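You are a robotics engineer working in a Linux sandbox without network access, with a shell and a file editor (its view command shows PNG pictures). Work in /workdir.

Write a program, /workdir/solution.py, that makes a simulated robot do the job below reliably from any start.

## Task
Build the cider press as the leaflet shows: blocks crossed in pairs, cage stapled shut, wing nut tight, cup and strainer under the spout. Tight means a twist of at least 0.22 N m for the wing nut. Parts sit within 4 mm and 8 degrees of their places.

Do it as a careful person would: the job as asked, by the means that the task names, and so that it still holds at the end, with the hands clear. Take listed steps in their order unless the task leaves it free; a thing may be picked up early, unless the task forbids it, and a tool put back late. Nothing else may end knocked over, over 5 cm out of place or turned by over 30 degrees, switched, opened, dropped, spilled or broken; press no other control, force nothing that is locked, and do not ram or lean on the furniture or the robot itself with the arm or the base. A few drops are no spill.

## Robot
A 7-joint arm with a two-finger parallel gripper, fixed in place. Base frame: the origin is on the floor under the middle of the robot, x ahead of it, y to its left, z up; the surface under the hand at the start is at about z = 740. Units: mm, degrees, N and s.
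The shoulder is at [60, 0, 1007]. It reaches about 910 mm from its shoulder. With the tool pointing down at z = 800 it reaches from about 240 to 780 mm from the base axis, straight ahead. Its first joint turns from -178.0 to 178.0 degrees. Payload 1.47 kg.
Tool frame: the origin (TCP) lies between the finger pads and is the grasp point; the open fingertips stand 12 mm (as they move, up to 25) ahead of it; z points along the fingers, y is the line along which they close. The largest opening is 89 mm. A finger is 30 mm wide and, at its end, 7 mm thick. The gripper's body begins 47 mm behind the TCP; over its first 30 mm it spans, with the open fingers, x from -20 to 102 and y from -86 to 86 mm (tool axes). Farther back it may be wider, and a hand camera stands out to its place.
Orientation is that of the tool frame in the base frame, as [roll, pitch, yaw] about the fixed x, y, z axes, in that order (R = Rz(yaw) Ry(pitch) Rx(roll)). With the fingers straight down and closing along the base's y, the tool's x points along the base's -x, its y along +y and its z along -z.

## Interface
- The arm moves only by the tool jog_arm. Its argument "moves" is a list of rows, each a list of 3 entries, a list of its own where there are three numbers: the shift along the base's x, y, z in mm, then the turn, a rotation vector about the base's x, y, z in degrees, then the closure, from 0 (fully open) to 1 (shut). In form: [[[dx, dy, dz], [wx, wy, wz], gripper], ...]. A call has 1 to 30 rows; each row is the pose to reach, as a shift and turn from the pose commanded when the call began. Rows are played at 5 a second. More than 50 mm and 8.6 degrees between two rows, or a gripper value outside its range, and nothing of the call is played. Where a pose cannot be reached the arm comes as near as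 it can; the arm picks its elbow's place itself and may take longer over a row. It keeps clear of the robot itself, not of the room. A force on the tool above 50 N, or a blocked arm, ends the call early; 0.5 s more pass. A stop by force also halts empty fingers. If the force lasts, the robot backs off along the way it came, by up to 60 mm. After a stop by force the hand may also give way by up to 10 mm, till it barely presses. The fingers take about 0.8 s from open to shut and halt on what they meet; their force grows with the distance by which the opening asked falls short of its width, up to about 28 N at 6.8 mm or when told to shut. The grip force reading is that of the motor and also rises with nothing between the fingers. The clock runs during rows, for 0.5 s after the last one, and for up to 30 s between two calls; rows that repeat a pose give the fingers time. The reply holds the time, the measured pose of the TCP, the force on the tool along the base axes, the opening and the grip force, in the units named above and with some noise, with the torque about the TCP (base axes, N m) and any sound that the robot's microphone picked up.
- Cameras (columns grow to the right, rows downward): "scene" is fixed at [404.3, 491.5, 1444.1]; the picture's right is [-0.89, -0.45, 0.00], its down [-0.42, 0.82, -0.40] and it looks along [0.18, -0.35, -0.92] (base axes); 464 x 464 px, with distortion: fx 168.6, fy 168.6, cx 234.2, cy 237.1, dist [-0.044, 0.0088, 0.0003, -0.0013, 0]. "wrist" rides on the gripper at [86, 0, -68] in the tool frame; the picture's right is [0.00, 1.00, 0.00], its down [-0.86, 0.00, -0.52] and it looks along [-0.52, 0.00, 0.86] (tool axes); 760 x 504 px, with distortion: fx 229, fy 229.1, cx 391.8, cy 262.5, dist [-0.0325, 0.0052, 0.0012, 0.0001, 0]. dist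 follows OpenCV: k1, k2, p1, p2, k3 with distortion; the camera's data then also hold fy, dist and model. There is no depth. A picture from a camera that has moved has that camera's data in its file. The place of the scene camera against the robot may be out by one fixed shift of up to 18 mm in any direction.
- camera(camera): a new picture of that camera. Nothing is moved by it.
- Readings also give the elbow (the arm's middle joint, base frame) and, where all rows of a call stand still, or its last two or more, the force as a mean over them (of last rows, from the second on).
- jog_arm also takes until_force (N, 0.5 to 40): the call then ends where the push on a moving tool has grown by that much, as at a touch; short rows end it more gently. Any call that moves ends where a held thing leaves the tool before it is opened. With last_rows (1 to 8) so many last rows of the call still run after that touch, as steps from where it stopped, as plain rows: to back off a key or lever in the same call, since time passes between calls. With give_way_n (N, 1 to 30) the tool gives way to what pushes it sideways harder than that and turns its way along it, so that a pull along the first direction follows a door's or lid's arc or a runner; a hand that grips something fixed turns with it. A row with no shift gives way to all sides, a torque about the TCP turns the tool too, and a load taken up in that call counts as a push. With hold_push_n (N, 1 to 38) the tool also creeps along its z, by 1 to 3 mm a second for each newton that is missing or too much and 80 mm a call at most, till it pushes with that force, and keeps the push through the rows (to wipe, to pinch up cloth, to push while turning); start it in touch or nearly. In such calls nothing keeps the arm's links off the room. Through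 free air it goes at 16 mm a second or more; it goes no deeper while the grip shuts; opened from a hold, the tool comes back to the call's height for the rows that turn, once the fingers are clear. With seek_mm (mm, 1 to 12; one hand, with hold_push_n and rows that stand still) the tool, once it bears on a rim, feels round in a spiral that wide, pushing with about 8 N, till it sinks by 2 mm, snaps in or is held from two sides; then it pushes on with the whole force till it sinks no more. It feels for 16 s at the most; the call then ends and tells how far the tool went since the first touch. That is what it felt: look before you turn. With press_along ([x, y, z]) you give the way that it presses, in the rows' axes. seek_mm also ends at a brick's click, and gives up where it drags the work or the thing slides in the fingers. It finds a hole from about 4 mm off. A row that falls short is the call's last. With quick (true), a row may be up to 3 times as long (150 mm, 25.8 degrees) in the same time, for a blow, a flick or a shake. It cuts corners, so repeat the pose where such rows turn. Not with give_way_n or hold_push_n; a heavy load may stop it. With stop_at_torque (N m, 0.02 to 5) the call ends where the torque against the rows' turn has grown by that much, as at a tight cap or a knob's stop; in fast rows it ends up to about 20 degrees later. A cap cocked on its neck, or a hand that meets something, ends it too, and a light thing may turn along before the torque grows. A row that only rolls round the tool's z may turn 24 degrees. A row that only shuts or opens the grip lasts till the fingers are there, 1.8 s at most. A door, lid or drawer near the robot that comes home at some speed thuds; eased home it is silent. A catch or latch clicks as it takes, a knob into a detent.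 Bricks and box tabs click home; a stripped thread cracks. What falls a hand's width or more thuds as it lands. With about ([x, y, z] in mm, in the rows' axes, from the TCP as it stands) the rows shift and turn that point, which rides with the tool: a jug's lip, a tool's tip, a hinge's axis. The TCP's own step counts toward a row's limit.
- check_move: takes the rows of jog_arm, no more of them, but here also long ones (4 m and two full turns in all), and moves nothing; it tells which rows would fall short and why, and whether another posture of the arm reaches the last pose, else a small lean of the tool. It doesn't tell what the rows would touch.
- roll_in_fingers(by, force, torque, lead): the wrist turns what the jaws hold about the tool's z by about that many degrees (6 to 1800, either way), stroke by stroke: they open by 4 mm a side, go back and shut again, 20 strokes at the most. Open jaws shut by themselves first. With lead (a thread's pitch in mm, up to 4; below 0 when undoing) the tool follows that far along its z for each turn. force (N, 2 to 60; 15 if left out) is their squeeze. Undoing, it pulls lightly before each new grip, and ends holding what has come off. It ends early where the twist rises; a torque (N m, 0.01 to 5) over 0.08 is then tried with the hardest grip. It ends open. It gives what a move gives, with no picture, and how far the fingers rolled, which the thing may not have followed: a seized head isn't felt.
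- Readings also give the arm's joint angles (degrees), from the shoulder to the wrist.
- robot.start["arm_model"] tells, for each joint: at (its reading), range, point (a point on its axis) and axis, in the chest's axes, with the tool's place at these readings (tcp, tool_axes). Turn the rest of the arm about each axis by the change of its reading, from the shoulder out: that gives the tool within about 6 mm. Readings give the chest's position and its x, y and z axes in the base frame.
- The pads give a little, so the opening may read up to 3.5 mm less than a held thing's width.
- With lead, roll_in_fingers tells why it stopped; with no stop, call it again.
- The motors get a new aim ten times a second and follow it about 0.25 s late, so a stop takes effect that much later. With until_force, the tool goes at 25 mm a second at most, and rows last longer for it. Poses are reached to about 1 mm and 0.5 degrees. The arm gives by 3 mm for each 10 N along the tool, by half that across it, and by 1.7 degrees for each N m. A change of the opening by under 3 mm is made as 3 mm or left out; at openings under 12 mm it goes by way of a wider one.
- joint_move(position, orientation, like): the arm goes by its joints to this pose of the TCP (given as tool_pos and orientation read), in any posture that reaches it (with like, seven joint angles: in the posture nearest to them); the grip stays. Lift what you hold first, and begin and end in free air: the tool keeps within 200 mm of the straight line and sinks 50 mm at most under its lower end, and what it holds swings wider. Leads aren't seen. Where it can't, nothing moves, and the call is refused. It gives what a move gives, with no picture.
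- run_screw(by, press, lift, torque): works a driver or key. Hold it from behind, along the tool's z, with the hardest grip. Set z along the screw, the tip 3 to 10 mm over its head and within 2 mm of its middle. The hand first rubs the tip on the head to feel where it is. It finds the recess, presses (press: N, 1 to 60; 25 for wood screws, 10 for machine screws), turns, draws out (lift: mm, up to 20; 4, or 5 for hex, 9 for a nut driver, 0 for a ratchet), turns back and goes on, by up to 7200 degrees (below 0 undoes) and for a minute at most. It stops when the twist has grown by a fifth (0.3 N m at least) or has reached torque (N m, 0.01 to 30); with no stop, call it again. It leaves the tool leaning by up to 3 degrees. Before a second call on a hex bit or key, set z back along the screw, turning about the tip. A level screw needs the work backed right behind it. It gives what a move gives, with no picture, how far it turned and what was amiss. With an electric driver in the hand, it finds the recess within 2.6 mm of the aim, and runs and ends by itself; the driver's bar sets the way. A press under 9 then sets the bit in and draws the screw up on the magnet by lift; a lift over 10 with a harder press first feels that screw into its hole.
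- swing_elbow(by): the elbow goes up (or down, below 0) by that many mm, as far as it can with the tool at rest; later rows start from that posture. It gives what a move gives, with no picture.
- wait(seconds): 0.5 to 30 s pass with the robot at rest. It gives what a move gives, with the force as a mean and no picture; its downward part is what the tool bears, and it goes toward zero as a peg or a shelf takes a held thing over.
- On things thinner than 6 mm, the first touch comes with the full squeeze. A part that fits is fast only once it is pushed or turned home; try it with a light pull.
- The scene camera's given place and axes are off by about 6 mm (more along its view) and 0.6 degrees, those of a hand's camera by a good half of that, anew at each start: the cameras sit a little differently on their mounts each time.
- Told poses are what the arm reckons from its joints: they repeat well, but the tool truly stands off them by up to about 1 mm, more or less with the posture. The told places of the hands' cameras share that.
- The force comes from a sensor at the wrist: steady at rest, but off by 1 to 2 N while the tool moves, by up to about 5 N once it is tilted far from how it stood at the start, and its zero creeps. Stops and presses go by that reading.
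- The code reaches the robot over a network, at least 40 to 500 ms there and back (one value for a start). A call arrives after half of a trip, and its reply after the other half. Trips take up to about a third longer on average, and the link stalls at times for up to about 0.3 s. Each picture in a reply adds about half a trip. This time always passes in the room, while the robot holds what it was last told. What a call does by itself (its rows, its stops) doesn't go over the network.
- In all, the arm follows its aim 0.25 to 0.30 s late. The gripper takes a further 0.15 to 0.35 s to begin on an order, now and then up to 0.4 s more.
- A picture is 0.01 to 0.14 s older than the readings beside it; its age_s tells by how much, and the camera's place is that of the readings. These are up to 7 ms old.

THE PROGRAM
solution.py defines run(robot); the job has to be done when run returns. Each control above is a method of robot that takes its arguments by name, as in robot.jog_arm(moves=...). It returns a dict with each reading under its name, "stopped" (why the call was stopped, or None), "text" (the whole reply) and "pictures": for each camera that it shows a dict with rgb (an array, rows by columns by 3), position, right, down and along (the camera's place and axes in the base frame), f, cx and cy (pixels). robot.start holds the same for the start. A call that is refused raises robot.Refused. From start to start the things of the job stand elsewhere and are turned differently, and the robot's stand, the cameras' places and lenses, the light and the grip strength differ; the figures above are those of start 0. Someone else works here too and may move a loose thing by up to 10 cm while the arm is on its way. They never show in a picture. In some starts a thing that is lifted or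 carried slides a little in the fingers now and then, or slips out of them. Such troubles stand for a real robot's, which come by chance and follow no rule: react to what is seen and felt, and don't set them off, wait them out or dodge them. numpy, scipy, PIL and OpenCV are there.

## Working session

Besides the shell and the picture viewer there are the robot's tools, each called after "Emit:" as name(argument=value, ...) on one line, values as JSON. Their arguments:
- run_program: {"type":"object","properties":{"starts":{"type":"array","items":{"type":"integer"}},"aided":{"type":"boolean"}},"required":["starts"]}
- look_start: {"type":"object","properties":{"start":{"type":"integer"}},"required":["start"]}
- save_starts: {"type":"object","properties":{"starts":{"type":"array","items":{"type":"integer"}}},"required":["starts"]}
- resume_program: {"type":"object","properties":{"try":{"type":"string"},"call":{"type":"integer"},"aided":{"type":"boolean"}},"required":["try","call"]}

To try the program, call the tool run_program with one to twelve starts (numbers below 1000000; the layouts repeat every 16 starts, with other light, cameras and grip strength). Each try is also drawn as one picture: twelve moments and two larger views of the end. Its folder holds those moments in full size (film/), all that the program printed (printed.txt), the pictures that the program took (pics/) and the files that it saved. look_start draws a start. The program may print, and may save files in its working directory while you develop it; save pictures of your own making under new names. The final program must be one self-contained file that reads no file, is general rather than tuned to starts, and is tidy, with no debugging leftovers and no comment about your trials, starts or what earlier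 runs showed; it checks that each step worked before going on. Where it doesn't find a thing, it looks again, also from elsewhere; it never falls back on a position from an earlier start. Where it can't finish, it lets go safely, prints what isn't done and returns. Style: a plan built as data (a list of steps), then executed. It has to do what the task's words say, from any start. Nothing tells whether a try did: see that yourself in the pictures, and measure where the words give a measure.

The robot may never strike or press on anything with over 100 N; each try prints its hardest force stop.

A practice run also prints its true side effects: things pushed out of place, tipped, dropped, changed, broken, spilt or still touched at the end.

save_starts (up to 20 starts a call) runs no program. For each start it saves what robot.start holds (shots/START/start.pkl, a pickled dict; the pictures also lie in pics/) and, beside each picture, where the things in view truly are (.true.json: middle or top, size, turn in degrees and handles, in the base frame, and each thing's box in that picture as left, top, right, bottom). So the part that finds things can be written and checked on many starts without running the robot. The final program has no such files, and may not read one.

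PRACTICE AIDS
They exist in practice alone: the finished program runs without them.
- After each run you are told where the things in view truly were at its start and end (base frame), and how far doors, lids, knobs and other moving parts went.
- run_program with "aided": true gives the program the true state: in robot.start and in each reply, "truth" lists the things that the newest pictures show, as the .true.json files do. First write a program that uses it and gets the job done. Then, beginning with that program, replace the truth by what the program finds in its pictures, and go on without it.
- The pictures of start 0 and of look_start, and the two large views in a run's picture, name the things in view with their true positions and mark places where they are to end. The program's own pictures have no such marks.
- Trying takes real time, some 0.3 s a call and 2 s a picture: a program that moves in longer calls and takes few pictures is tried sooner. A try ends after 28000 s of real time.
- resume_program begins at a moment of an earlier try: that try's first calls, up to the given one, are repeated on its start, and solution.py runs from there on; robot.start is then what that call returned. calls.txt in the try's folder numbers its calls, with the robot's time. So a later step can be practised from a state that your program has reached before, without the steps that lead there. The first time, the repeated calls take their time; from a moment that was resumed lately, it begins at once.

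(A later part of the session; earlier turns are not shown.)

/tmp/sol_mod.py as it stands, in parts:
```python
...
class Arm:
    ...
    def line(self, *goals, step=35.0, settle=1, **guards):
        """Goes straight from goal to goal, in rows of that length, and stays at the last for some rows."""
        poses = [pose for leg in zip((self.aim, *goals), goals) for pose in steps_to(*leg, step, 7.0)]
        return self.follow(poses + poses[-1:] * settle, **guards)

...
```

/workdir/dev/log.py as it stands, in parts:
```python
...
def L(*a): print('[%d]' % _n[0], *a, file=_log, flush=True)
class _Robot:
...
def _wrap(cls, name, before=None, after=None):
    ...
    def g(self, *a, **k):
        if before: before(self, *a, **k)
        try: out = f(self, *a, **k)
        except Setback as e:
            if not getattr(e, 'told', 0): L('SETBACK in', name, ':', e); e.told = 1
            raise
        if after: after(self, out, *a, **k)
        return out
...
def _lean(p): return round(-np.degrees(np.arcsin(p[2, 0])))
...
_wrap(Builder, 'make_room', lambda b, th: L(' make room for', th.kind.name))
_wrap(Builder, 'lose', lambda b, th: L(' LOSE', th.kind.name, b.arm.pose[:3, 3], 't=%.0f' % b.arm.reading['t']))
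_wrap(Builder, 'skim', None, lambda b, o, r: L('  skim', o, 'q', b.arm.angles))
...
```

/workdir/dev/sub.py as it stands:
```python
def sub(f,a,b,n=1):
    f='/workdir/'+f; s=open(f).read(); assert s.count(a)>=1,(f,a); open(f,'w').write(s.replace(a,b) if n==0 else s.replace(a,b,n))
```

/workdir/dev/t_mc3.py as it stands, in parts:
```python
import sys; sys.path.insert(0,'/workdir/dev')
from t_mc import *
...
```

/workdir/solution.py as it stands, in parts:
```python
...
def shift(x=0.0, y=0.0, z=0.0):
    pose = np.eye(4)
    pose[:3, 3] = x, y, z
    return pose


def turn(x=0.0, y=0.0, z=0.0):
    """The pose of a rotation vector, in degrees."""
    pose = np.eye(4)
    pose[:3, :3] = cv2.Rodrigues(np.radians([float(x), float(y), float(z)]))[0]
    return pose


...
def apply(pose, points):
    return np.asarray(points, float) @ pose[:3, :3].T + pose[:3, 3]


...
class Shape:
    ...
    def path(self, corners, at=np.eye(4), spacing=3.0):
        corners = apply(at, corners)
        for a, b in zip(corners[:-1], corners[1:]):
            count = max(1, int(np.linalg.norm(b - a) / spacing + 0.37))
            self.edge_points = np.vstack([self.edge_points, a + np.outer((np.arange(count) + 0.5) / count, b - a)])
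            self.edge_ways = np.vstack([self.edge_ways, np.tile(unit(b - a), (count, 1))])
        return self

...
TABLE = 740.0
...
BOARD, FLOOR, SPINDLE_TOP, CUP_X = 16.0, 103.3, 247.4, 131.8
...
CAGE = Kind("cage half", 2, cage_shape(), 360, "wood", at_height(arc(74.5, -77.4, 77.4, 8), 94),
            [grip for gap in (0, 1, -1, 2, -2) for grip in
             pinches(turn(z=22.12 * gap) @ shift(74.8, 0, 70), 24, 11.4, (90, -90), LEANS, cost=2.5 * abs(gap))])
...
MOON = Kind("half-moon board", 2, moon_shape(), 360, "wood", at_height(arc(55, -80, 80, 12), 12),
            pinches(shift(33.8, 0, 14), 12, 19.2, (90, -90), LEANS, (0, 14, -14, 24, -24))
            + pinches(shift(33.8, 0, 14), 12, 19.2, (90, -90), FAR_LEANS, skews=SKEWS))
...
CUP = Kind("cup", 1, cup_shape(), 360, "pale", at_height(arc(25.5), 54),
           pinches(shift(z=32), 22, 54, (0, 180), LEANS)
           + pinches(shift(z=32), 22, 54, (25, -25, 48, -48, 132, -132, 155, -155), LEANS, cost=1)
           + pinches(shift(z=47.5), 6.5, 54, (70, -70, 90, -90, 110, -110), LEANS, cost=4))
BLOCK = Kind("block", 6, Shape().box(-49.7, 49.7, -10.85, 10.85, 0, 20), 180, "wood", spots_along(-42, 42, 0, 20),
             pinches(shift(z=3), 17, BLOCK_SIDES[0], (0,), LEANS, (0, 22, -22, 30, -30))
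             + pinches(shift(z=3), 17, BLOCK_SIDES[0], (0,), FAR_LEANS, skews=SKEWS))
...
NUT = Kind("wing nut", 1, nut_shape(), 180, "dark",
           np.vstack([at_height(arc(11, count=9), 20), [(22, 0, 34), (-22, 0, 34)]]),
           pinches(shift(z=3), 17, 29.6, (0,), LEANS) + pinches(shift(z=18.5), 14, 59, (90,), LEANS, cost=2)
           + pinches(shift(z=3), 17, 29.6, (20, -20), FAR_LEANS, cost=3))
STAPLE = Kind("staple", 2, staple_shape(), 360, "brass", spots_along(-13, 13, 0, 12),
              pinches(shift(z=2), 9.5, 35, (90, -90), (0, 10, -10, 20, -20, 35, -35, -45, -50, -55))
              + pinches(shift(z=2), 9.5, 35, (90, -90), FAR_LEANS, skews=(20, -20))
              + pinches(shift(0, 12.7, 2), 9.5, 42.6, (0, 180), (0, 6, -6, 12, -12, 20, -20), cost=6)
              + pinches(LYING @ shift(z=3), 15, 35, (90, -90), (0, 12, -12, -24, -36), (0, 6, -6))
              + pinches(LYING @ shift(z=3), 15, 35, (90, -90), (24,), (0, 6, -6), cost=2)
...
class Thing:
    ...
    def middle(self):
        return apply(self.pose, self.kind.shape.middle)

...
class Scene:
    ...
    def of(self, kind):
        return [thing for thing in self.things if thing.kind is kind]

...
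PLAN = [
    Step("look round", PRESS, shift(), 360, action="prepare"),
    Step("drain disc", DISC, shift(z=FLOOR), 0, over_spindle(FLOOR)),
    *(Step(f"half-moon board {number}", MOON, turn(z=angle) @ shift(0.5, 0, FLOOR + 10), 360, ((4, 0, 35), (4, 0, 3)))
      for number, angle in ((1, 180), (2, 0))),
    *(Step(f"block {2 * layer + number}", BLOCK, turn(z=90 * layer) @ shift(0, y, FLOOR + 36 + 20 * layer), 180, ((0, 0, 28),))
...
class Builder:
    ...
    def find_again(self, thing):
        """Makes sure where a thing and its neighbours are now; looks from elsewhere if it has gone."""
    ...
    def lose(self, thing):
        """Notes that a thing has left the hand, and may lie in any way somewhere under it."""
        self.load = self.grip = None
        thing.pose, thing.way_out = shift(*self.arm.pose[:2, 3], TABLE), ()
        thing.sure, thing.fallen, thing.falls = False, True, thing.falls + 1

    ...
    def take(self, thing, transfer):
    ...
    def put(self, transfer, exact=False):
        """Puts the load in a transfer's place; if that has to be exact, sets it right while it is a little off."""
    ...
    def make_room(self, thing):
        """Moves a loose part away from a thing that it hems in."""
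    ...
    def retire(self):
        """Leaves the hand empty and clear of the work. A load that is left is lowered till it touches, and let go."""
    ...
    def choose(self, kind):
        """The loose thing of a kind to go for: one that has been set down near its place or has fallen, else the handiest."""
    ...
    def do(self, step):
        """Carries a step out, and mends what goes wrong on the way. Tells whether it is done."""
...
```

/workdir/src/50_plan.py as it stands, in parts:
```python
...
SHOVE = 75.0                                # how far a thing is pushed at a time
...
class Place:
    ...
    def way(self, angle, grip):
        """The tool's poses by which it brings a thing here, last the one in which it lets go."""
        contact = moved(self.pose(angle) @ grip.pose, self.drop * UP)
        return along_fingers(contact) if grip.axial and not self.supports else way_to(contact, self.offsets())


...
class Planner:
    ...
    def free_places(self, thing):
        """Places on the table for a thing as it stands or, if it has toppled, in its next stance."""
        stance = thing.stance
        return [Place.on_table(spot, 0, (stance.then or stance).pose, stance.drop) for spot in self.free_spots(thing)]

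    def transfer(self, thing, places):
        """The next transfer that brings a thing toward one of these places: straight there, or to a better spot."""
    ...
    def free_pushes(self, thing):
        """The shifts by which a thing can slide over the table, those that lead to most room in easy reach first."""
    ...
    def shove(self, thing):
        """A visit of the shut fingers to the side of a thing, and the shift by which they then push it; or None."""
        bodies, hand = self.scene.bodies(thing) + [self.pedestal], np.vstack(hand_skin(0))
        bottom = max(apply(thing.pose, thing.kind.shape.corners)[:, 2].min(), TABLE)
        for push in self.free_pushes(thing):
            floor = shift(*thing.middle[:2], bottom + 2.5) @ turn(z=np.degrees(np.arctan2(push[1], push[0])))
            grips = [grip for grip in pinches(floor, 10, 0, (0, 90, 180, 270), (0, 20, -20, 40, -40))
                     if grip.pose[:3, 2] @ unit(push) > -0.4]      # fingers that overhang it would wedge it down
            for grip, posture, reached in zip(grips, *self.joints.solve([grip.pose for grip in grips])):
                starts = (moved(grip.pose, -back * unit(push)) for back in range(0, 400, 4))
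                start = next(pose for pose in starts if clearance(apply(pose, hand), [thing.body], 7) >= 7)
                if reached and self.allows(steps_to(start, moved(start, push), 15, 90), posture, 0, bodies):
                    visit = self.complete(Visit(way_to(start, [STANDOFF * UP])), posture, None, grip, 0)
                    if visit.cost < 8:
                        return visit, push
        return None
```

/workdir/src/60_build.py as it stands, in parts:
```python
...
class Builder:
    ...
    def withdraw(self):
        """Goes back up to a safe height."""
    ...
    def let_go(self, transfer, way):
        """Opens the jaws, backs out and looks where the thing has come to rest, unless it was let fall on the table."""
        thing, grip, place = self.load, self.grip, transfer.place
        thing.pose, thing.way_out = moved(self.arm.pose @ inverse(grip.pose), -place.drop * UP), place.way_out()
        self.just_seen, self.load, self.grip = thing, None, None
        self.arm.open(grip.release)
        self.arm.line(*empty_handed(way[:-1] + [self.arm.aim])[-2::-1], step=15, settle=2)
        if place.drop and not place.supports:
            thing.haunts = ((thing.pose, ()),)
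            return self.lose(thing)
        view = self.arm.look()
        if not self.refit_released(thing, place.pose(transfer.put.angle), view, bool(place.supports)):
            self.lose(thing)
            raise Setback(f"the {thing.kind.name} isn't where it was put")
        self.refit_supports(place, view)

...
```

```bash
cd /workdir; cat > /tmp/p3.py <<'EOF'
import sys; sys.path.insert(0,'/workdir/dev')
from sub import sub
sub('src/50_plan.py','''        bottom = max(apply(thing.pose, thing.kind.shape.corners)[:, 2].min(), TABLE)
        for push in self.free_pushes(thing):
            floor = shift(*thing.middle[:2], bottom + 2.5) @ turn(z=np.degrees(np.arctan2(push[1], push[0])))
''','''        levels = apply(thing.pose, thing.kind.shape.corners)[:, 2]
        heights = [max(levels.min(), TABLE) + 2.5] + [TABLE + BOARD + 3] * int(levels.max() > TABLE + 2 * BOARD)
        for height, push in product(heights, self.free_pushes(thing)):
            floor = shift(*thing.middle[:2], height) @ turn(z=np.degrees(np.arctan2(push[1], push[0])))
''')
sub('dev/log.py','''_wrap(Builder, 'lose',''','''_wrap(Builder, 'shove', lambda b, th, v, push: L(' SHOVE', th.kind.name, th.middle, push, 'lean', _lean(v.way[-1])))
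_wrap(Builder, 'lose',''')
EOF
python3 /tmp/p3.py; cat dev/build.sh; cat > dev/exp_shove.py <<'EOF'
def _run(robot):
    b = Builder(robot); b.do(PLAN[0])
    for kind in (STAPLE, BLOCK, MOON, NUT, CAGE, CUP):
        try:
            th = b.choose(kind); b.find_again(th); b.make_room(th); b.find_again(th)
        except Setback as e: L('setback', e)
    th = b.scene.of(STAPLE)[1]
    for grips in ([g for g in STAPLE.grips if g.width == 16.8 and abs(_lean(g.pose)) == a] for a in (36, 45, 55)):
        try:
            b.find_again(th); th.failed = tuple(g for g in STAPLE.grips if g not in grips)
            tr = b.planner.transfer(th, b.planner.free_places(th))
            if tr: b.take(th, tr); b.put(tr)
            else: L('no transfer')
        except Setback as e:
            L('setback', e)
            if isinstance(e, Slip): b.lose(b.load)
    b.retire()
EOF
cat dev/log.py dev/exp_shove.py > /tmp/x.py; bash dev/build.sh /tmp/x.py; tail -3 solution.py
```

```text
#!/bin/bash
# usage: dev/build.sh [extra files appended]
cd /workdir; cat src/[0-9]*.py "$@" > solution.py; python3 -m py_compile solution.py && wc -l solution.py
2308 solution.py
            L('setback', e)
            if isinstance(e, Slip): b.lose(b.load)
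    b.retire()
```

Emit:
run_program(starts=[2,5,9])

```text
start 2: the program ran to its end; ended at 444 s after 186 calls; force stops 0; side effects: none; picture: runs/020_start2/film.png
truly, at the start (base frame, mm): drain disc middle [299.0, 283.0, 752.0], turned -154.0 degrees; half-moon board middle [494.0, 277.0, 753.0], turned 46.0 degrees; half-moon board middle [674.0, 545.0, 753.0], turned -151.0 degrees; press block middle [341.0, 470.0, 750.0], turned -89.0 degrees; press block middle [285.0, 547.0, 750.0], turned 83.0 degrees; press block middle [469.0, 466.0, 750.0], turned 153.0 degrees; press block middle [373.0, 656.0, 750.0], turned 32.0 degrees; press block middle [479.0, 567.0, 750.0], turned 4.0 degrees; press block middle [633.0, 378.0, 750.0], turned -175.0 degrees; cage half middle [683.0, 264.0, 787.0], turned 76.0 degrees; cage half middle [528.0, -160.0, 787.0], turned 109.0 degrees; cage staple middle [650.0, 35.0, 746.0], turned 141.0 degrees; cage staple middle [471.0, -403.0, 746.0], turned -178.0 degrees; red pressure plate middle [359.0, -312.0, 749.0], turned -178.0 degrees; thrust washer middle [389.0, -448.0, 750.0], turned -68.0 degrees; juice cup middle [319.0, 41.0, 767.0], turned 15.0 degrees
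truly, at the end (base frame, mm): drain disc middle [299.0, 283.0, 752.0], turned -154.0 degrees; half-moon board middle [441.0, 301.0, 753.0], turned 41.0 degrees; half-moon board middle [674.0, 545.0, 753.0], turned -151.0 degrees; press block middle [358.0, 407.0, 750.0], turned -89.0 degrees; press block middle [285.0, 547.0, 750.0], turned 83.0 degrees; press block middle [469.0, 466.0, 750.0], turned 153.0 degrees; press block middle [373.0, 656.0, 750.0], turned 32.0 degrees; press block middle [479.0, 567.0, 750.0], turned 4.0 degrees; press block middle [633.0, 378.0, 750.0], turned -175.0 degrees; cage half middle [683.0, 264.0, 787.0], turned 76.0 degrees; cage half middle [508.0, -206.0, 787.0], turned 103.0 degrees; cage staple middle [650.0, 35.0, 746.0], turned 141.0 degrees; cage staple middle [353.0, -511.0, 746.0], turned 119.0 degrees; red pressure plate middle [359.0, -312.0, 749.0], turned -178.0 degrees; thrust washer middle [389.0, -448.0, 750.0], turned -68.0 degrees; juice cup middle [311.0, 108.0, 767.0], turned 26.0 degrees

start 5: the program ran to its end; ended at 432 s after 189 calls; force stops 0; side effects: none; picture: runs/020_start5/film.png
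truly, at the start (base frame, mm): drain disc middle [331.0, 29.0, 752.0], turned -87.0 degrees; half-moon board middle [347.0, 158.0, 753.0], turned -86.0 degrees; half-moon board middle [547.0, 174.0, 753.0], turned -90.0 degrees; press block middle [320.0, 281.0, 750.0], turned -141.0 degrees; press block middle [370.0, 372.0, 750.0], turned 13.0 degrees; press block middle [536.0, 95.0, 750.0], turned 172.0 degrees; press block middle [789.0, 85.0, 750.0], turned 28.0 degrees; press block middle [516.0, 274.0, 750.0], turned -73.0 degrees; press block middle [660.0, 368.0, 750.0], turned 107.0 degrees; cage half middle [661.0, -63.0, 787.0], turned 101.0 degrees; cage half middle [610.0, -253.0, 787.0], turned 155.0 degrees; cage staple middle [327.0, -443.0, 746.0], turned -2.0 degrees; cage staple middle [491.0, -663.0, 746.0], turned -25.0 degrees; red pressure plate middle [345.0, -540.0, 749.0], turned -115.0 degrees; thrust washer middle [455.0, -581.0, 750.0], turned -105.0 degrees; juice cup middle [518.0, -488.0, 767.0], turned -81.0 degrees
truly, at the end (base frame, mm): drain disc middle [331.0, 29.0, 752.0], turned -87.0 degrees; half-moon board middle [347.0, 158.0, 753.0], turned -86.0 degrees; half-moon board middle [600.0, 184.0, 753.0], turned -105.0 degrees; press block middle [320.0, 281.0, 750.0], turned -141.0 degrees; press block middle [305.0, 373.0, 750.0], turned 11.0 degrees; press block middle [536.0, 95.0, 750.0], turned 172.0 degrees; press block middle [789.0, 85.0, 750.0], turned 28.0 degrees; press block middle [516.0, 275.0, 750.0], turned -73.0 degrees; press block middle [660.0, 368.0, 750.0], turned 107.0 degrees; cage half middle [656.0, -52.0, 787.0], turned 115.0 degrees; cage half middle [610.0, -253.0, 787.0], turned 155.0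 degrees; cage staple middle [309.0, -381.0, 746.0], turned 15.0 degrees; cage staple middle [569.0, 296.0, 746.0], turned 30.0 degrees; red pressure plate middle [345.0, -540.0, 749.0], turned -115.0 degrees; juice cup middle [459.0, -466.0, 767.0], turned -78.0 degrees; juice strainer middle [297.0, -181.0, 748.0], turned -69.0 degrees

start 9: the program ran to its end; ended at 431 s after 193 calls; force stops 1, the hardest at 50 N; side effects: none; picture: runs/020_start9/film.png
truly, at the start (base frame, mm): drain disc middle [353.0, 153.0, 752.0], turned 94.0 degrees; half-moon board middle [373.0, 320.0, 753.0], turned -178.0 degrees; half-moon board middle [646.0, 386.0, 753.0], turned -84.0 degrees; press block middle [478.0, 308.0, 750.0], turned 133.0 degrees; press block middle [455.0, 433.0, 750.0], turned -104.0 degrees; press block middle [730.0, 512.0, 750.0], turned 163.0 degrees; press block middle [303.0, 382.0, 750.0], turned -96.0 degrees; press block middle [469.0, 563.0, 750.0], turned 87.0 degrees; press block middle [520.0, 172.0, 750.0], turned -167.0 degrees; cage half middle [755.0, 32.0, 787.0], turned -167.0 degrees; cage half middle [593.0, -298.0, 787.0], turned -90.0 degrees; cage staple middle [375.0, -433.0, 746.0], turned 58.0 degrees; cage staple middle [434.0, -293.0, 746.0], turned 77.0 degrees; red pressure plate middle [660.0, -526.0, 749.0], turned 83.0 degrees; thrust washer middle [490.0, -399.0, 750.0], turned -122.0 degrees; juice cup middle [663.0, -187.0, 767.0], turned -10.0 degrees
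truly, at the end (base frame, mm): drain disc middle [353.0, 153.0, 752.0], turned 94.0 degrees; half-moon board middle [381.0, 374.0, 753.0], turned -163.0 degrees; half-moon board middle [646.0, 386.0, 753.0], turned -84.0 degrees; press block middle [478.0, 308.0, 750.0], turned 133.0 degrees; press block middle [455.0, 433.0, 750.0], turned -104.0 degrees; press block middle [730.0, 512.0, 750.0], turned 163.0 degrees; press block middle [469.0, 563.0, 750.0], turned 87.0 degrees; press block middle [581.0, 190.0, 750.0], turned -165.0 degrees; cage half middle [755.0, 32.0, 787.0], turned -167.0 degrees; cage half middle [545.0, -314.0, 787.0], turned -92.0 degrees; cage staple middle [375.0, -433.0, 746.0], turned 58.0 degrees; cage staple middle [541.0, 338.0, 746.0], turned -60.0 degrees; red pressure plate middle [660.0, -526.0, 749.0], turned 83.0 degrees; juice cup middle [646.0, -209.0, 767.0], turned -12.0 degrees; juice strainer middle [354.0, -596.0, 748.0], turned 0.0 degrees; wing nut middle [360.0, -133.0, 758.0], turned -97.0 degrees
```

```bash
cd /workdir; for s in 2 5 9; do echo == $s; sed -n '/^\[[0-9]*\] press/,$p' runs/020_start$s/log.txt | grep -vE 'locate|held|make room|route|skim|lowered|REFUSED|LOSE' | cut -c1-210; done
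```

```text
== 2
[28] press [461.6  90.4 739.7] -89.90 mount [-2.6  1.1  4.3] [-0.2 -0.3 -0. ] offset [1.4 0.2 0.4] missing []
[30]  SHOVE staple [ 472.8 -404.8  745.9] [-75.   0.   0.] lean 0
[34]    jog_arm {'until_force': 10} [ 512.4 -404.1  766.2] F [-0.1  0.   0.3] gap 0.0 
[35]    jog_arm {'until_force': 8} [ 437.1 -404.5  767. ] F [ 0.7 -0.3  1.6] gap 0.0 
[44]   found staple [ 413.6 -385.9  746. ] stance 0 up [ 0.  0. 10.] 
[46]  SHOVE block [342.5 471.1 749.9] [ 19.4 -72.4   0. ] lean 0
[50]    jog_arm {'until_force': 10} [321.2 544.3 767. ] F [-0.2  0.   0.4] gap 0.0 
[51]    jog_arm {'until_force': 8} [340.7 471.9 767.1] F [-0.2  0.2  0. ] gap 0.0 
[60]   found block [358.6 408.3 750.9] stance 2 up [-0. 10. -0.] 
[62]  SHOVE half-moon board [494.9 277.2 753.1] [-65.   37.5   0. ] lean 20
[66]    jog_arm {'until_force': 10} [557.6 240.4 769.2] F [0.2 0.1 0.4] gap 0.0 
[67]    jog_arm {'until_force': 8} [492.5 277.9 769.8] F [ 0.3 -0.1  0.7] gap 0.0 
[76]   found half-moon board [442.  301.9 753.1] stance 0 up [ 0.  0. 10.] 
[78]  SHOVE wing nut [ 592.4 -400.   757.3] [-65.  -37.5   0. ] lean 0
[82]    jog_arm {'until_force': 10} [ 639.5 -372.6  766.5] F [-0.2  0.   0.2] gap 0.0 
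[83]    jog_arm {'until_force': 8} [ 574.2 -410.6  766.5] F [-0.2  0.2 -0.1] gap 0.0 
[92]   found wing nut [ 550.7 -427.8  757.4] stance 0 up [ 0.  0. 10.] 
[94]  SHOVE cage half [ 529.5 -159.3  786.9] [-37.5 -65.    0. ] lean 20
[98]    jog_arm {'until_force': 10} [629.1  15.1 770.1] F [-0.2  0.   0.2] gap 0.0 
[99]    jog_arm {'until_force': 8} [591.1 -50.  769.5] F [-0.2 -0.2  0.1] gap 0.0 
[108]   found cage half [ 509.4 -204.9  786.7] stance 0 up [-0.  0. 10.] 
[110]  SHOVE cup [318.5  41.3 767.5] [ 0. 75.  0.] lean -40
[114]    jog_arm {'until_force': 10} [317.4 -23.6 770.9] F [-0.7  0.   0. ] gap 0.0 
[115]    jog_arm {'until_force': 8} [317.   51.2 770.6] F [-0.7 -0.3 -0.1] gap 0.0 
[124]   found cup [310.6 108.7 767.2] stance 0 up [-0.  0. 10.] 
[126]   found staple [ 414.1 -385.6  746. ] stance 0 up [-0. -0. 10.] 
[126]  take staple [ 421.9 -375.4  740. ] 142 lean -36 -> -36 skew 0 w 16.8 cost 12.5 RELAY
[130]    jog_arm {'until_force': 10} [ 416.4 -373.   815.9] F [0.2 0.2 0.6] gap 39.1 
[132]    jog_arm {'until_force': 8} [ 417.  -372.8  770.7] F [0.4 0.2 0.4] gap 39.1 
[134]   gap 18.0 of 16.8
[137]    jog_arm {'until_force': 10} [ 362.7 -500.3  815. ] F [ 0.3  0.3 -0.4] gap 18.0 
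[140]    jog_arm {'until_force': 8} [ 362.3 -500.6  770.9] F [0.1 0.2 0.5] gap 18.0 
[144]   placed off [-0.3  0.1  0.1] [ 0.  -0.   0.4]
[146]   found staple [ 354.6 -510.7  745.7] stance 0 up [-0. -0. 10.] 
[146]  take staple [ 365.6 -504.2  739.7] 121 lean -45 -> -45 skew 0 w 16.8 cost 6.5 RELAY
[150]    jog_arm {'until_force': 10} [ 361.1 -498.   814.7] F [0.3 0.4 0.2] gap 39.1 
[152]    jog_arm {'until_force': 8} [ 361.7 -498.4  769.4] F [0.4 0.6 0.3] gap 39.1 
[154]   gap 18.0 of 16.8
[156]    swing_elbow {'by': 60} [ 361.3 -498.4  814.5] F [ 0.4  0.5 -0.4] gap 18.0 
[158]    jog_arm {'until_force': 10} [ 361.3 -498.5  814.5] F [ 0.3  0.4 -0.5] gap 18.0 
[161]    jog_arm {'until_force': 8} [ 362.3 -498.8  769.4] F [0.4 0.2 1.6] gap 18.0 
[165]   placed off [0.5 0.5 0.1] [ 0.  -0.  -0.5]
[167]   found staple [ 355.1 -510.3  745.7] stance 0 up [ 0. -0. 10.] 
[167]  take staple [ 366.2 -503.9  739.7] 120 lean -55 -> -55 skew 0 w 16.8 cost 8.7 RELAY
[171]    jog_arm {'until_force': 10} [ 360.2 -495.2  812.8] F [0.6 0.2 0.3] gap 39.1 
[173]    jog_arm {'until_force': 8} [ 360.1 -496.   768.6] F [0.5 0.2 0.3] gap 39.1 
[175]   gap 18.0 of 16.8
[177]    swing_elbow {'by': 60} [ 359.8 -497.4  813.6] F [0.5 0.4 0.1] gap 18.0 
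[179]    jog_arm {'until_force': 10} [ 359.6 -496.6  813.6] F [ 0.6  0.5 -0.3] gap 18.0 
[182]    jog_arm {'until_force': 8} [ 360.  -496.4  768.8] F [ 0.9 -0.1  2.3] gap 18.0 
[186]   placed off [ 0.  -0.1  0. ] [ 0.  -0.  -0.3]
[186] END real=674
== 5
[28] press [ 461.4 -211.9  739.8] -90.15 mount [-1.8 -0.3  3.3] [ 0.1 -0.  -0. ] offset [ 1.5 -0.6 -0.2] missing []
[30]  SHOVE staple [ 327.2 -444.4  746.1] [-19.4  72.4   0. ] lean 20
[34]    jog_arm {'until_force': 10} [ 336.8 -483.5  771.2] F [0.2 0.  0.6] gap 0.0 
[35]    jog_arm {'until_force': 8} [ 317.4 -410.9  771.5] F [ 0.4 -0.2  0.4] gap 0.0 
[50]   found staple [ 309.  -381.6  746.3] stance 0 up [-0.  0. 10.] 
[52]  SHOVE block [372.2 371.3 749.4] [-75.   0.   0.] lean 0
[56]    jog_arm {'until_force': 10} [446.8 371.3 766.2] F [-0.2  0.   0.1] gap 0.0 
[57]    jog_arm {'until_force': 8} [372.1 371.7 766.6] F [ 0.2 -0.1 -0.2] gap 0.0 
[66]   found block [307.4 372.  749.7] stance 0 up [-0.  0. 10.] 
[68]  SHOVE half-moon board [549.  172.1 752.5] [75. -0.  0.] lean 0
[72]    jog_arm {'until_force': 10} [463.1 172.3 766.3] F [-0.1 -0.2 -0.1] gap 0.0 
[73]    jog_arm {'until_force': 8} [538.6 172.6 766. ] F [-0.1  0.1 -0.2] gap 0.0 
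[82]   found half-moon board [602.2 182.  753. ] stance 0 up [-0. -0. 10.] 
[84]  SHOVE wing nut [ 454.9 -732.6  757.8] [-72.4 -19.4   0. ] lean -40
[88]    jog_arm {'until_force': 10} [ 502.7 -713.6  770.4] F [ 0.9 -0.4  0.7] gap 0.0 
[89]    jog_arm {'until_force': 8} [ 430.1 -733.1  770.9] F [ 1.1 -0.2  0.6] gap 0.0 
[98]   found wing nut [ 391.2 -752.2  757.6] stance 0 up [ 0. -0. 10.] 
[100]  SHOVE cage half [662.2 -64.8 786.8] [-53.  53.   0.] lean 0
[104]    jog_arm {'until_force': 10} [ 739.6 -143.2  766.7] F [ 0.   0.4 -0.3] gap 0.0 
[105]    jog_arm {'until_force': 8} [686.3 -89.6 766.9] F [ 0.3 -0.3 -0.3] gap 0.0 
[114]   found cage half [657.2 -53.7 787.2] stance 0 up [-0. -0. 10.] 
[116]  SHOVE cup [ 518.6 -488.8  767.8] [-72.4  19.4   0. ] lean 0
[120]    jog_arm {'until_force': 10} [ 563.4 -500.9  767.3] F [-0.2  0.2  0.3] gap 0.0 
[121]    jog_arm {'until_force': 8} [ 490.6 -481.5  767.9] F [ 0.2  0.2 -0.4] gap 0.0 
[130]   found cup [ 459.6 -467.1  767.5] stance 0 up [ 0.  0. 10.] 
[132]  take staple [ 485.5 -675.9  740. ] -25 lean -36 -> -36 skew 0 w 16.8 cost 5.5 RELAY
[136]    jog_arm {'until_force': 10} [ 480.3 -672.8  815.6] F [1.3 0.1 0.3] gap 39.3 
[138]    jog_arm {'until_force': 8} [ 479.6 -672.8  771.3] F [1.5 0.4 0.4] gap 39.3 
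[140]   gap 18.1 of 16.8
[146]    jog_arm {'until_force': 10} [429.1 244.8 815.7] F [ 1.  -0.1 -1.2] gap 18.1 
[149]    jog_arm {'until_force': 8} [428.3 244.7 771.4] F [1.2 0.2 0.2] gap 18.1 
[153]   placed off [-0.6 -0.3 -0. ] [-0.   0.   0.1]
[155]  take staple [434.2 246.4 739.6] 29 lean -45 -> -45 skew 0 w 16.8 cost 6.9 RELAY
[159]    jog_arm {'until_force': 10} [426.4 243.7 813.7] F [ 1.5 -0.5 -0.1] gap 39.3 
[161]    jog_arm {'until_force': 8} [426.9 243.8 770.2] F [ 1.2 -0.1 -0.7] gap 39.3 
[163] SETBACK in grasp : it slipped out of the fingers
[163] setback it slipped out of the fingers
[171]   found staple [426.8 259.4 745.8] stance 0 up [ 0.  0. 10.] 
[171]  take staple [433.8 248.7 739.8] 34 lean -55 -> -55 skew 0 w 16.8 cost 10.1 RELAY
[175]    jog_arm {'until_force': 10} [424.1 244.7 813.4] F [ 1.6 -0.2 -0.7] gap 38.9 
[177]    jog_arm {'until_force': 8} [424.8 243.2 768.8] F [ 1.3 -0.4 -0.7] gap 38.9 
[179]   gap 18.1 of 16.8
[182]    jog_arm {'until_force': 10} [567.  279.1 812.7] F [ 1.3 -0.6 -0.9] gap 18.1 
[185]    jog_arm {'until_force': 8} [567.9 279.9 768.9] F [1.7 0.3 0.1] gap 18.1 
[189]   placed off [ 0.9 -0.4  0.1] [-0.  -0.   0.8]
[189] END real=678
== 9
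[28] press [512.1 -10.7 739.8] -90.07 mount [ 2.   0.7 -1.9] [-0.4  0.3 -0. ] offset [1.5 0.1 0.4] missing []
[30]  SHOVE staple [ 434.9 -293.6  746.2] [-72.4 -19.4   0. ] lean 20
[34]    jog_arm {'until_force': 10} [ 476.9 -282.6  771.4] F [ 0.  -0.3  0.1] gap 0.0 
[35]    jog_arm {'until_force': 8} [ 405.  -301.1  770.7] F [ 0.2 -0.2 -0.3] gap 0.0 
[44]   found staple [ 376.4 -313.2  746.1] stance 0 up [ 0. -0. 10.] 
[46]  SHOVE block [522.3 172.  749.5] [72.4 19.4  0. ] lean 0
[50]    jog_arm {'until_force': 10} [447.5 151.5 766.2] F [-0.2 -0.1  0.4] gap 0.0 
[51]    jog_arm {'until_force': 8} [519.9 171.8 765.8] F [-0.1 -0.3 -0.2] gap 0.0 
[60]   found block [583.7 189.1 750.7] stance 2 up [ 0. 10. -0.] 
[62]  SHOVE half-moon board [375.7 320.7 752.4] [ 0. 75.  0.] lean 0
[66]    jog_arm {'until_force': 10} [374.7 236.1 766.2] F [ 0.  -0.1  0.1] gap 0.0 
[67]    jog_arm {'until_force': 8} [373.9 312.1 766.2] F [ 0.  -0.6  0.2] gap 0.0 
[76]   found half-moon board [383.3 374.  752.7] stance 0 up [-0. -0. 10.] 
[78]  SHOVE wing nut [ 385.9 -179.6  757.3] [-37.5  65.    0. ] lean 20
[82]    jog_arm {'until_force': 10} [ 413.9 -230.1  770.9] F [-0.1 -0.1  0.2] gap 0.0 
[83]    jog_arm {'until_force': 8} [ 376.3 -164.7  770.1] F [0.2 0.  0. ] gap 0.0 
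[84]    jog_arm  [ 384.8 -182.8  770.9] F [-1.2  0.   0.4] gap 3.7 stopped in row 3: the force on the tool passed its limit at 50 N (the readings are from after the stop); the commanded pose is now the measured
[92]   found wing nut [ 361.4 -133.9  757.4] stance 0 up [ 0. -0. 10.] 
[94]  SHOVE cage half [ 596.6 -299.9  787.2] [-72.4 -19.4   0. ] lean -20
[98]    jog_arm {'until_force': 10} [ 753.2 -255.2  770. ] F [ 0.2 -0.3  0.2] gap 0.0 
[99]    jog_arm {'until_force': 8} [ 681.6 -274.   774.2] F [0.1 0.2 1. ] gap 0.0 stopped in row 17: the force on the tool changed by as much as was asked; the commanded pose now lies on the row's line, as far 
[106]    update ('washer', array([ 491. , -400.6]), array([ 491. , -400.6]), np.True_, np.False_)
[108]    update ('washer', array([ 491. , -400.6]), array([ 491. , -400.2]), np.False_, np.True_)
[108]   found cage half [ 546.1 -315.9  787. ] stance 0 up [ 0.  0. 10.] 
[110]  SHOVE cup [ 664.4 -187.9  767.1] [-53. -53.   0.] lean 0
[114]    jog_arm {'until_force': 10} [ 694.7 -156.7  766.9] F [ 0.  -0.5 -0.1] gap 0.0 
[115]    jog_arm {'until_force': 8} [ 671.5 -180.1  766.1] F [0. 0. 0.] gap 0.0 stopped in row 8: the force on the tool changed by as much as was asked; the commanded pose now lies on the row's line, as far alo
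[124]   found cup [ 647.5 -210.3  766.4] stance 0 up [ 0. -0. 10.] 
[126]   found staple [ 376.  -312.6  746.1] stance 0 up [ 0. -0. 10.] 
[126]  take staple [ 388.3 -309.2  740.1] 106 lean -36 -> -36 skew 0 w 16.8 cost 7.2 RELAY
[130]    jog_arm {'until_force': 10} [ 388.5 -314.2  816.7] F [ 0.  -0.1 -0.4] gap 39.1 
[132]    jog_arm {'until_force': 8} [ 389.3 -314.1  771. ] F [-0.3 -0.2  0. ] gap 39.1 
[134]   gap 18.0 of 16.8
[136]    swing_elbow {'by': 60} [405.9 -52.9 911.8] F [-0.1 -0.3 -1.2] gap 18.0 
[138]    swing_elbow {'by': 60} [429.6 244.4 815.6] F [ 0.  -0.3 -0.4] gap 18.0 
[140]    jog_arm {'until_force': 10} [429.6 244.5 815.4] F [ 0.  -0.4 -0.4] gap 18.0 
[143]    jog_arm {'until_force': 8} [429.9 244.5 771.1] F [0.2 0.3 1.5] gap 18.0 
[147]   placed off [0.3 0.3 0.1] [-0.  -0.   0.1]
[149]   found staple [428.3 258.1 745.7] stance 0 up [ 0. -0. 10.] 
[149]  take staple [434.8 247.1 739.7] 30 lean -45 -> -45 skew 0 w 16.8 cost 7.3 RELAY
[153]    jog_arm {'until_force': 10} [427.6 243.  815.3] F [ 0.  -0.2  0.1] gap 39.1 
[155]    jog_arm {'until_force': 8} [427.2 243.1 769.5] F [ 0.1  0.4 -0.2] gap 39.1 
[157]   gap 18.0 of 16.8
[159]    swing_elbow {'by': 60} [541.4 323.8 814.8] F [ 0.1 -0.4 -0.5] gap 18.0 
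[161]    jog_arm {'until_force': 10} [541.6 323.7 814.6] F [ 0.2 -0.4 -0.5] gap 18.0 
[164]    jog_arm {'until_force': 8} [541.5 322.5 770.1] F [ 0.3 -0.2 -0.1] gap 18.0 
[168]   placed off [ 0.2 -0.7  0. ] [-0. -0.  0.]
[170]   found staple [543.  337.9 745.6] stance 0 up [-0. -0. 10.] 
[170]  take staple [549.4 326.8 739.6] 30 lean -55 -> -55 skew 0 w 16.8 cost 14.2 RELAY
[174]    jog_arm {'until_force': 10} [491.6 293.9 806.5] F [ 0.1 -0.4  0. ] gap 39.1 
[176]    jog_arm {'until_force': 8} [541.3 321.6 767.9] F [ 0.   0.1 -0.2] gap 39.1 
[178]   gap 18.0 of 16.8
[180]    swing_elbow {'by': 60} [534.4 431.8 814.2] F [ 0.  -0.3 -0.6] gap 18.0 
[182]    swing_elbow {'by': 60} [530.3 345.9 814.8] F [ 0.3 -0.1 -1.1] gap 18.0 
[184]    swing_elbow {'by': 60} [526.4 340.4 812.9] F [ 0.5 -0.2 -0.9] gap 18.0 
[186]    jog_arm {'until_force': 10} [526.8 338.7 812.7] F [ 0.3 -0.2 -0.7] gap 18.0 
[189]    jog_arm {'until_force': 8} [526.8 338.5 768.2] F [ 0.4 -0.2 -0.7] gap 18.0 
[193]   placed off [-0.5 -0.5  0.1] [-0.   0.   0.3]
[193] END real=695
```

```bash
cd /workdir; cat > /tmp/p4.py <<'EOF'
import sys; sys.path.insert(0,'/workdir/dev')
from sub import sub
sub('src/50_plan.py','''        levels = apply(thing.pose, thing.kind.shape.corners)[:, 2]
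        heights = [max(levels.min(), TABLE) + 2.5] + [TABLE + BOARD + 3] * int(levels.max() > TABLE + 2 * BOARD)
''','''        bottom, top = np.percentile(apply(thing.pose, thing.kind.shape.corners)[:, 2], (0, 100))
        heights = [bottom + np.clip((top - bottom) / 2, 3, 5)] + [TABLE + BOARD + 5] * int(top > TABLE + 2 * BOARD)
''')
sub('src/60_build.py','''        self.lose(thing)
        self.arm.line(visit.way[-1], step=15, settle=0)
''','''        self.lose(thing)
        self.withdraw()
''')
EOF
python3 /tmp/p4.py; bash dev/build.sh dev/log.py
```

```text
2291 solution.py
```

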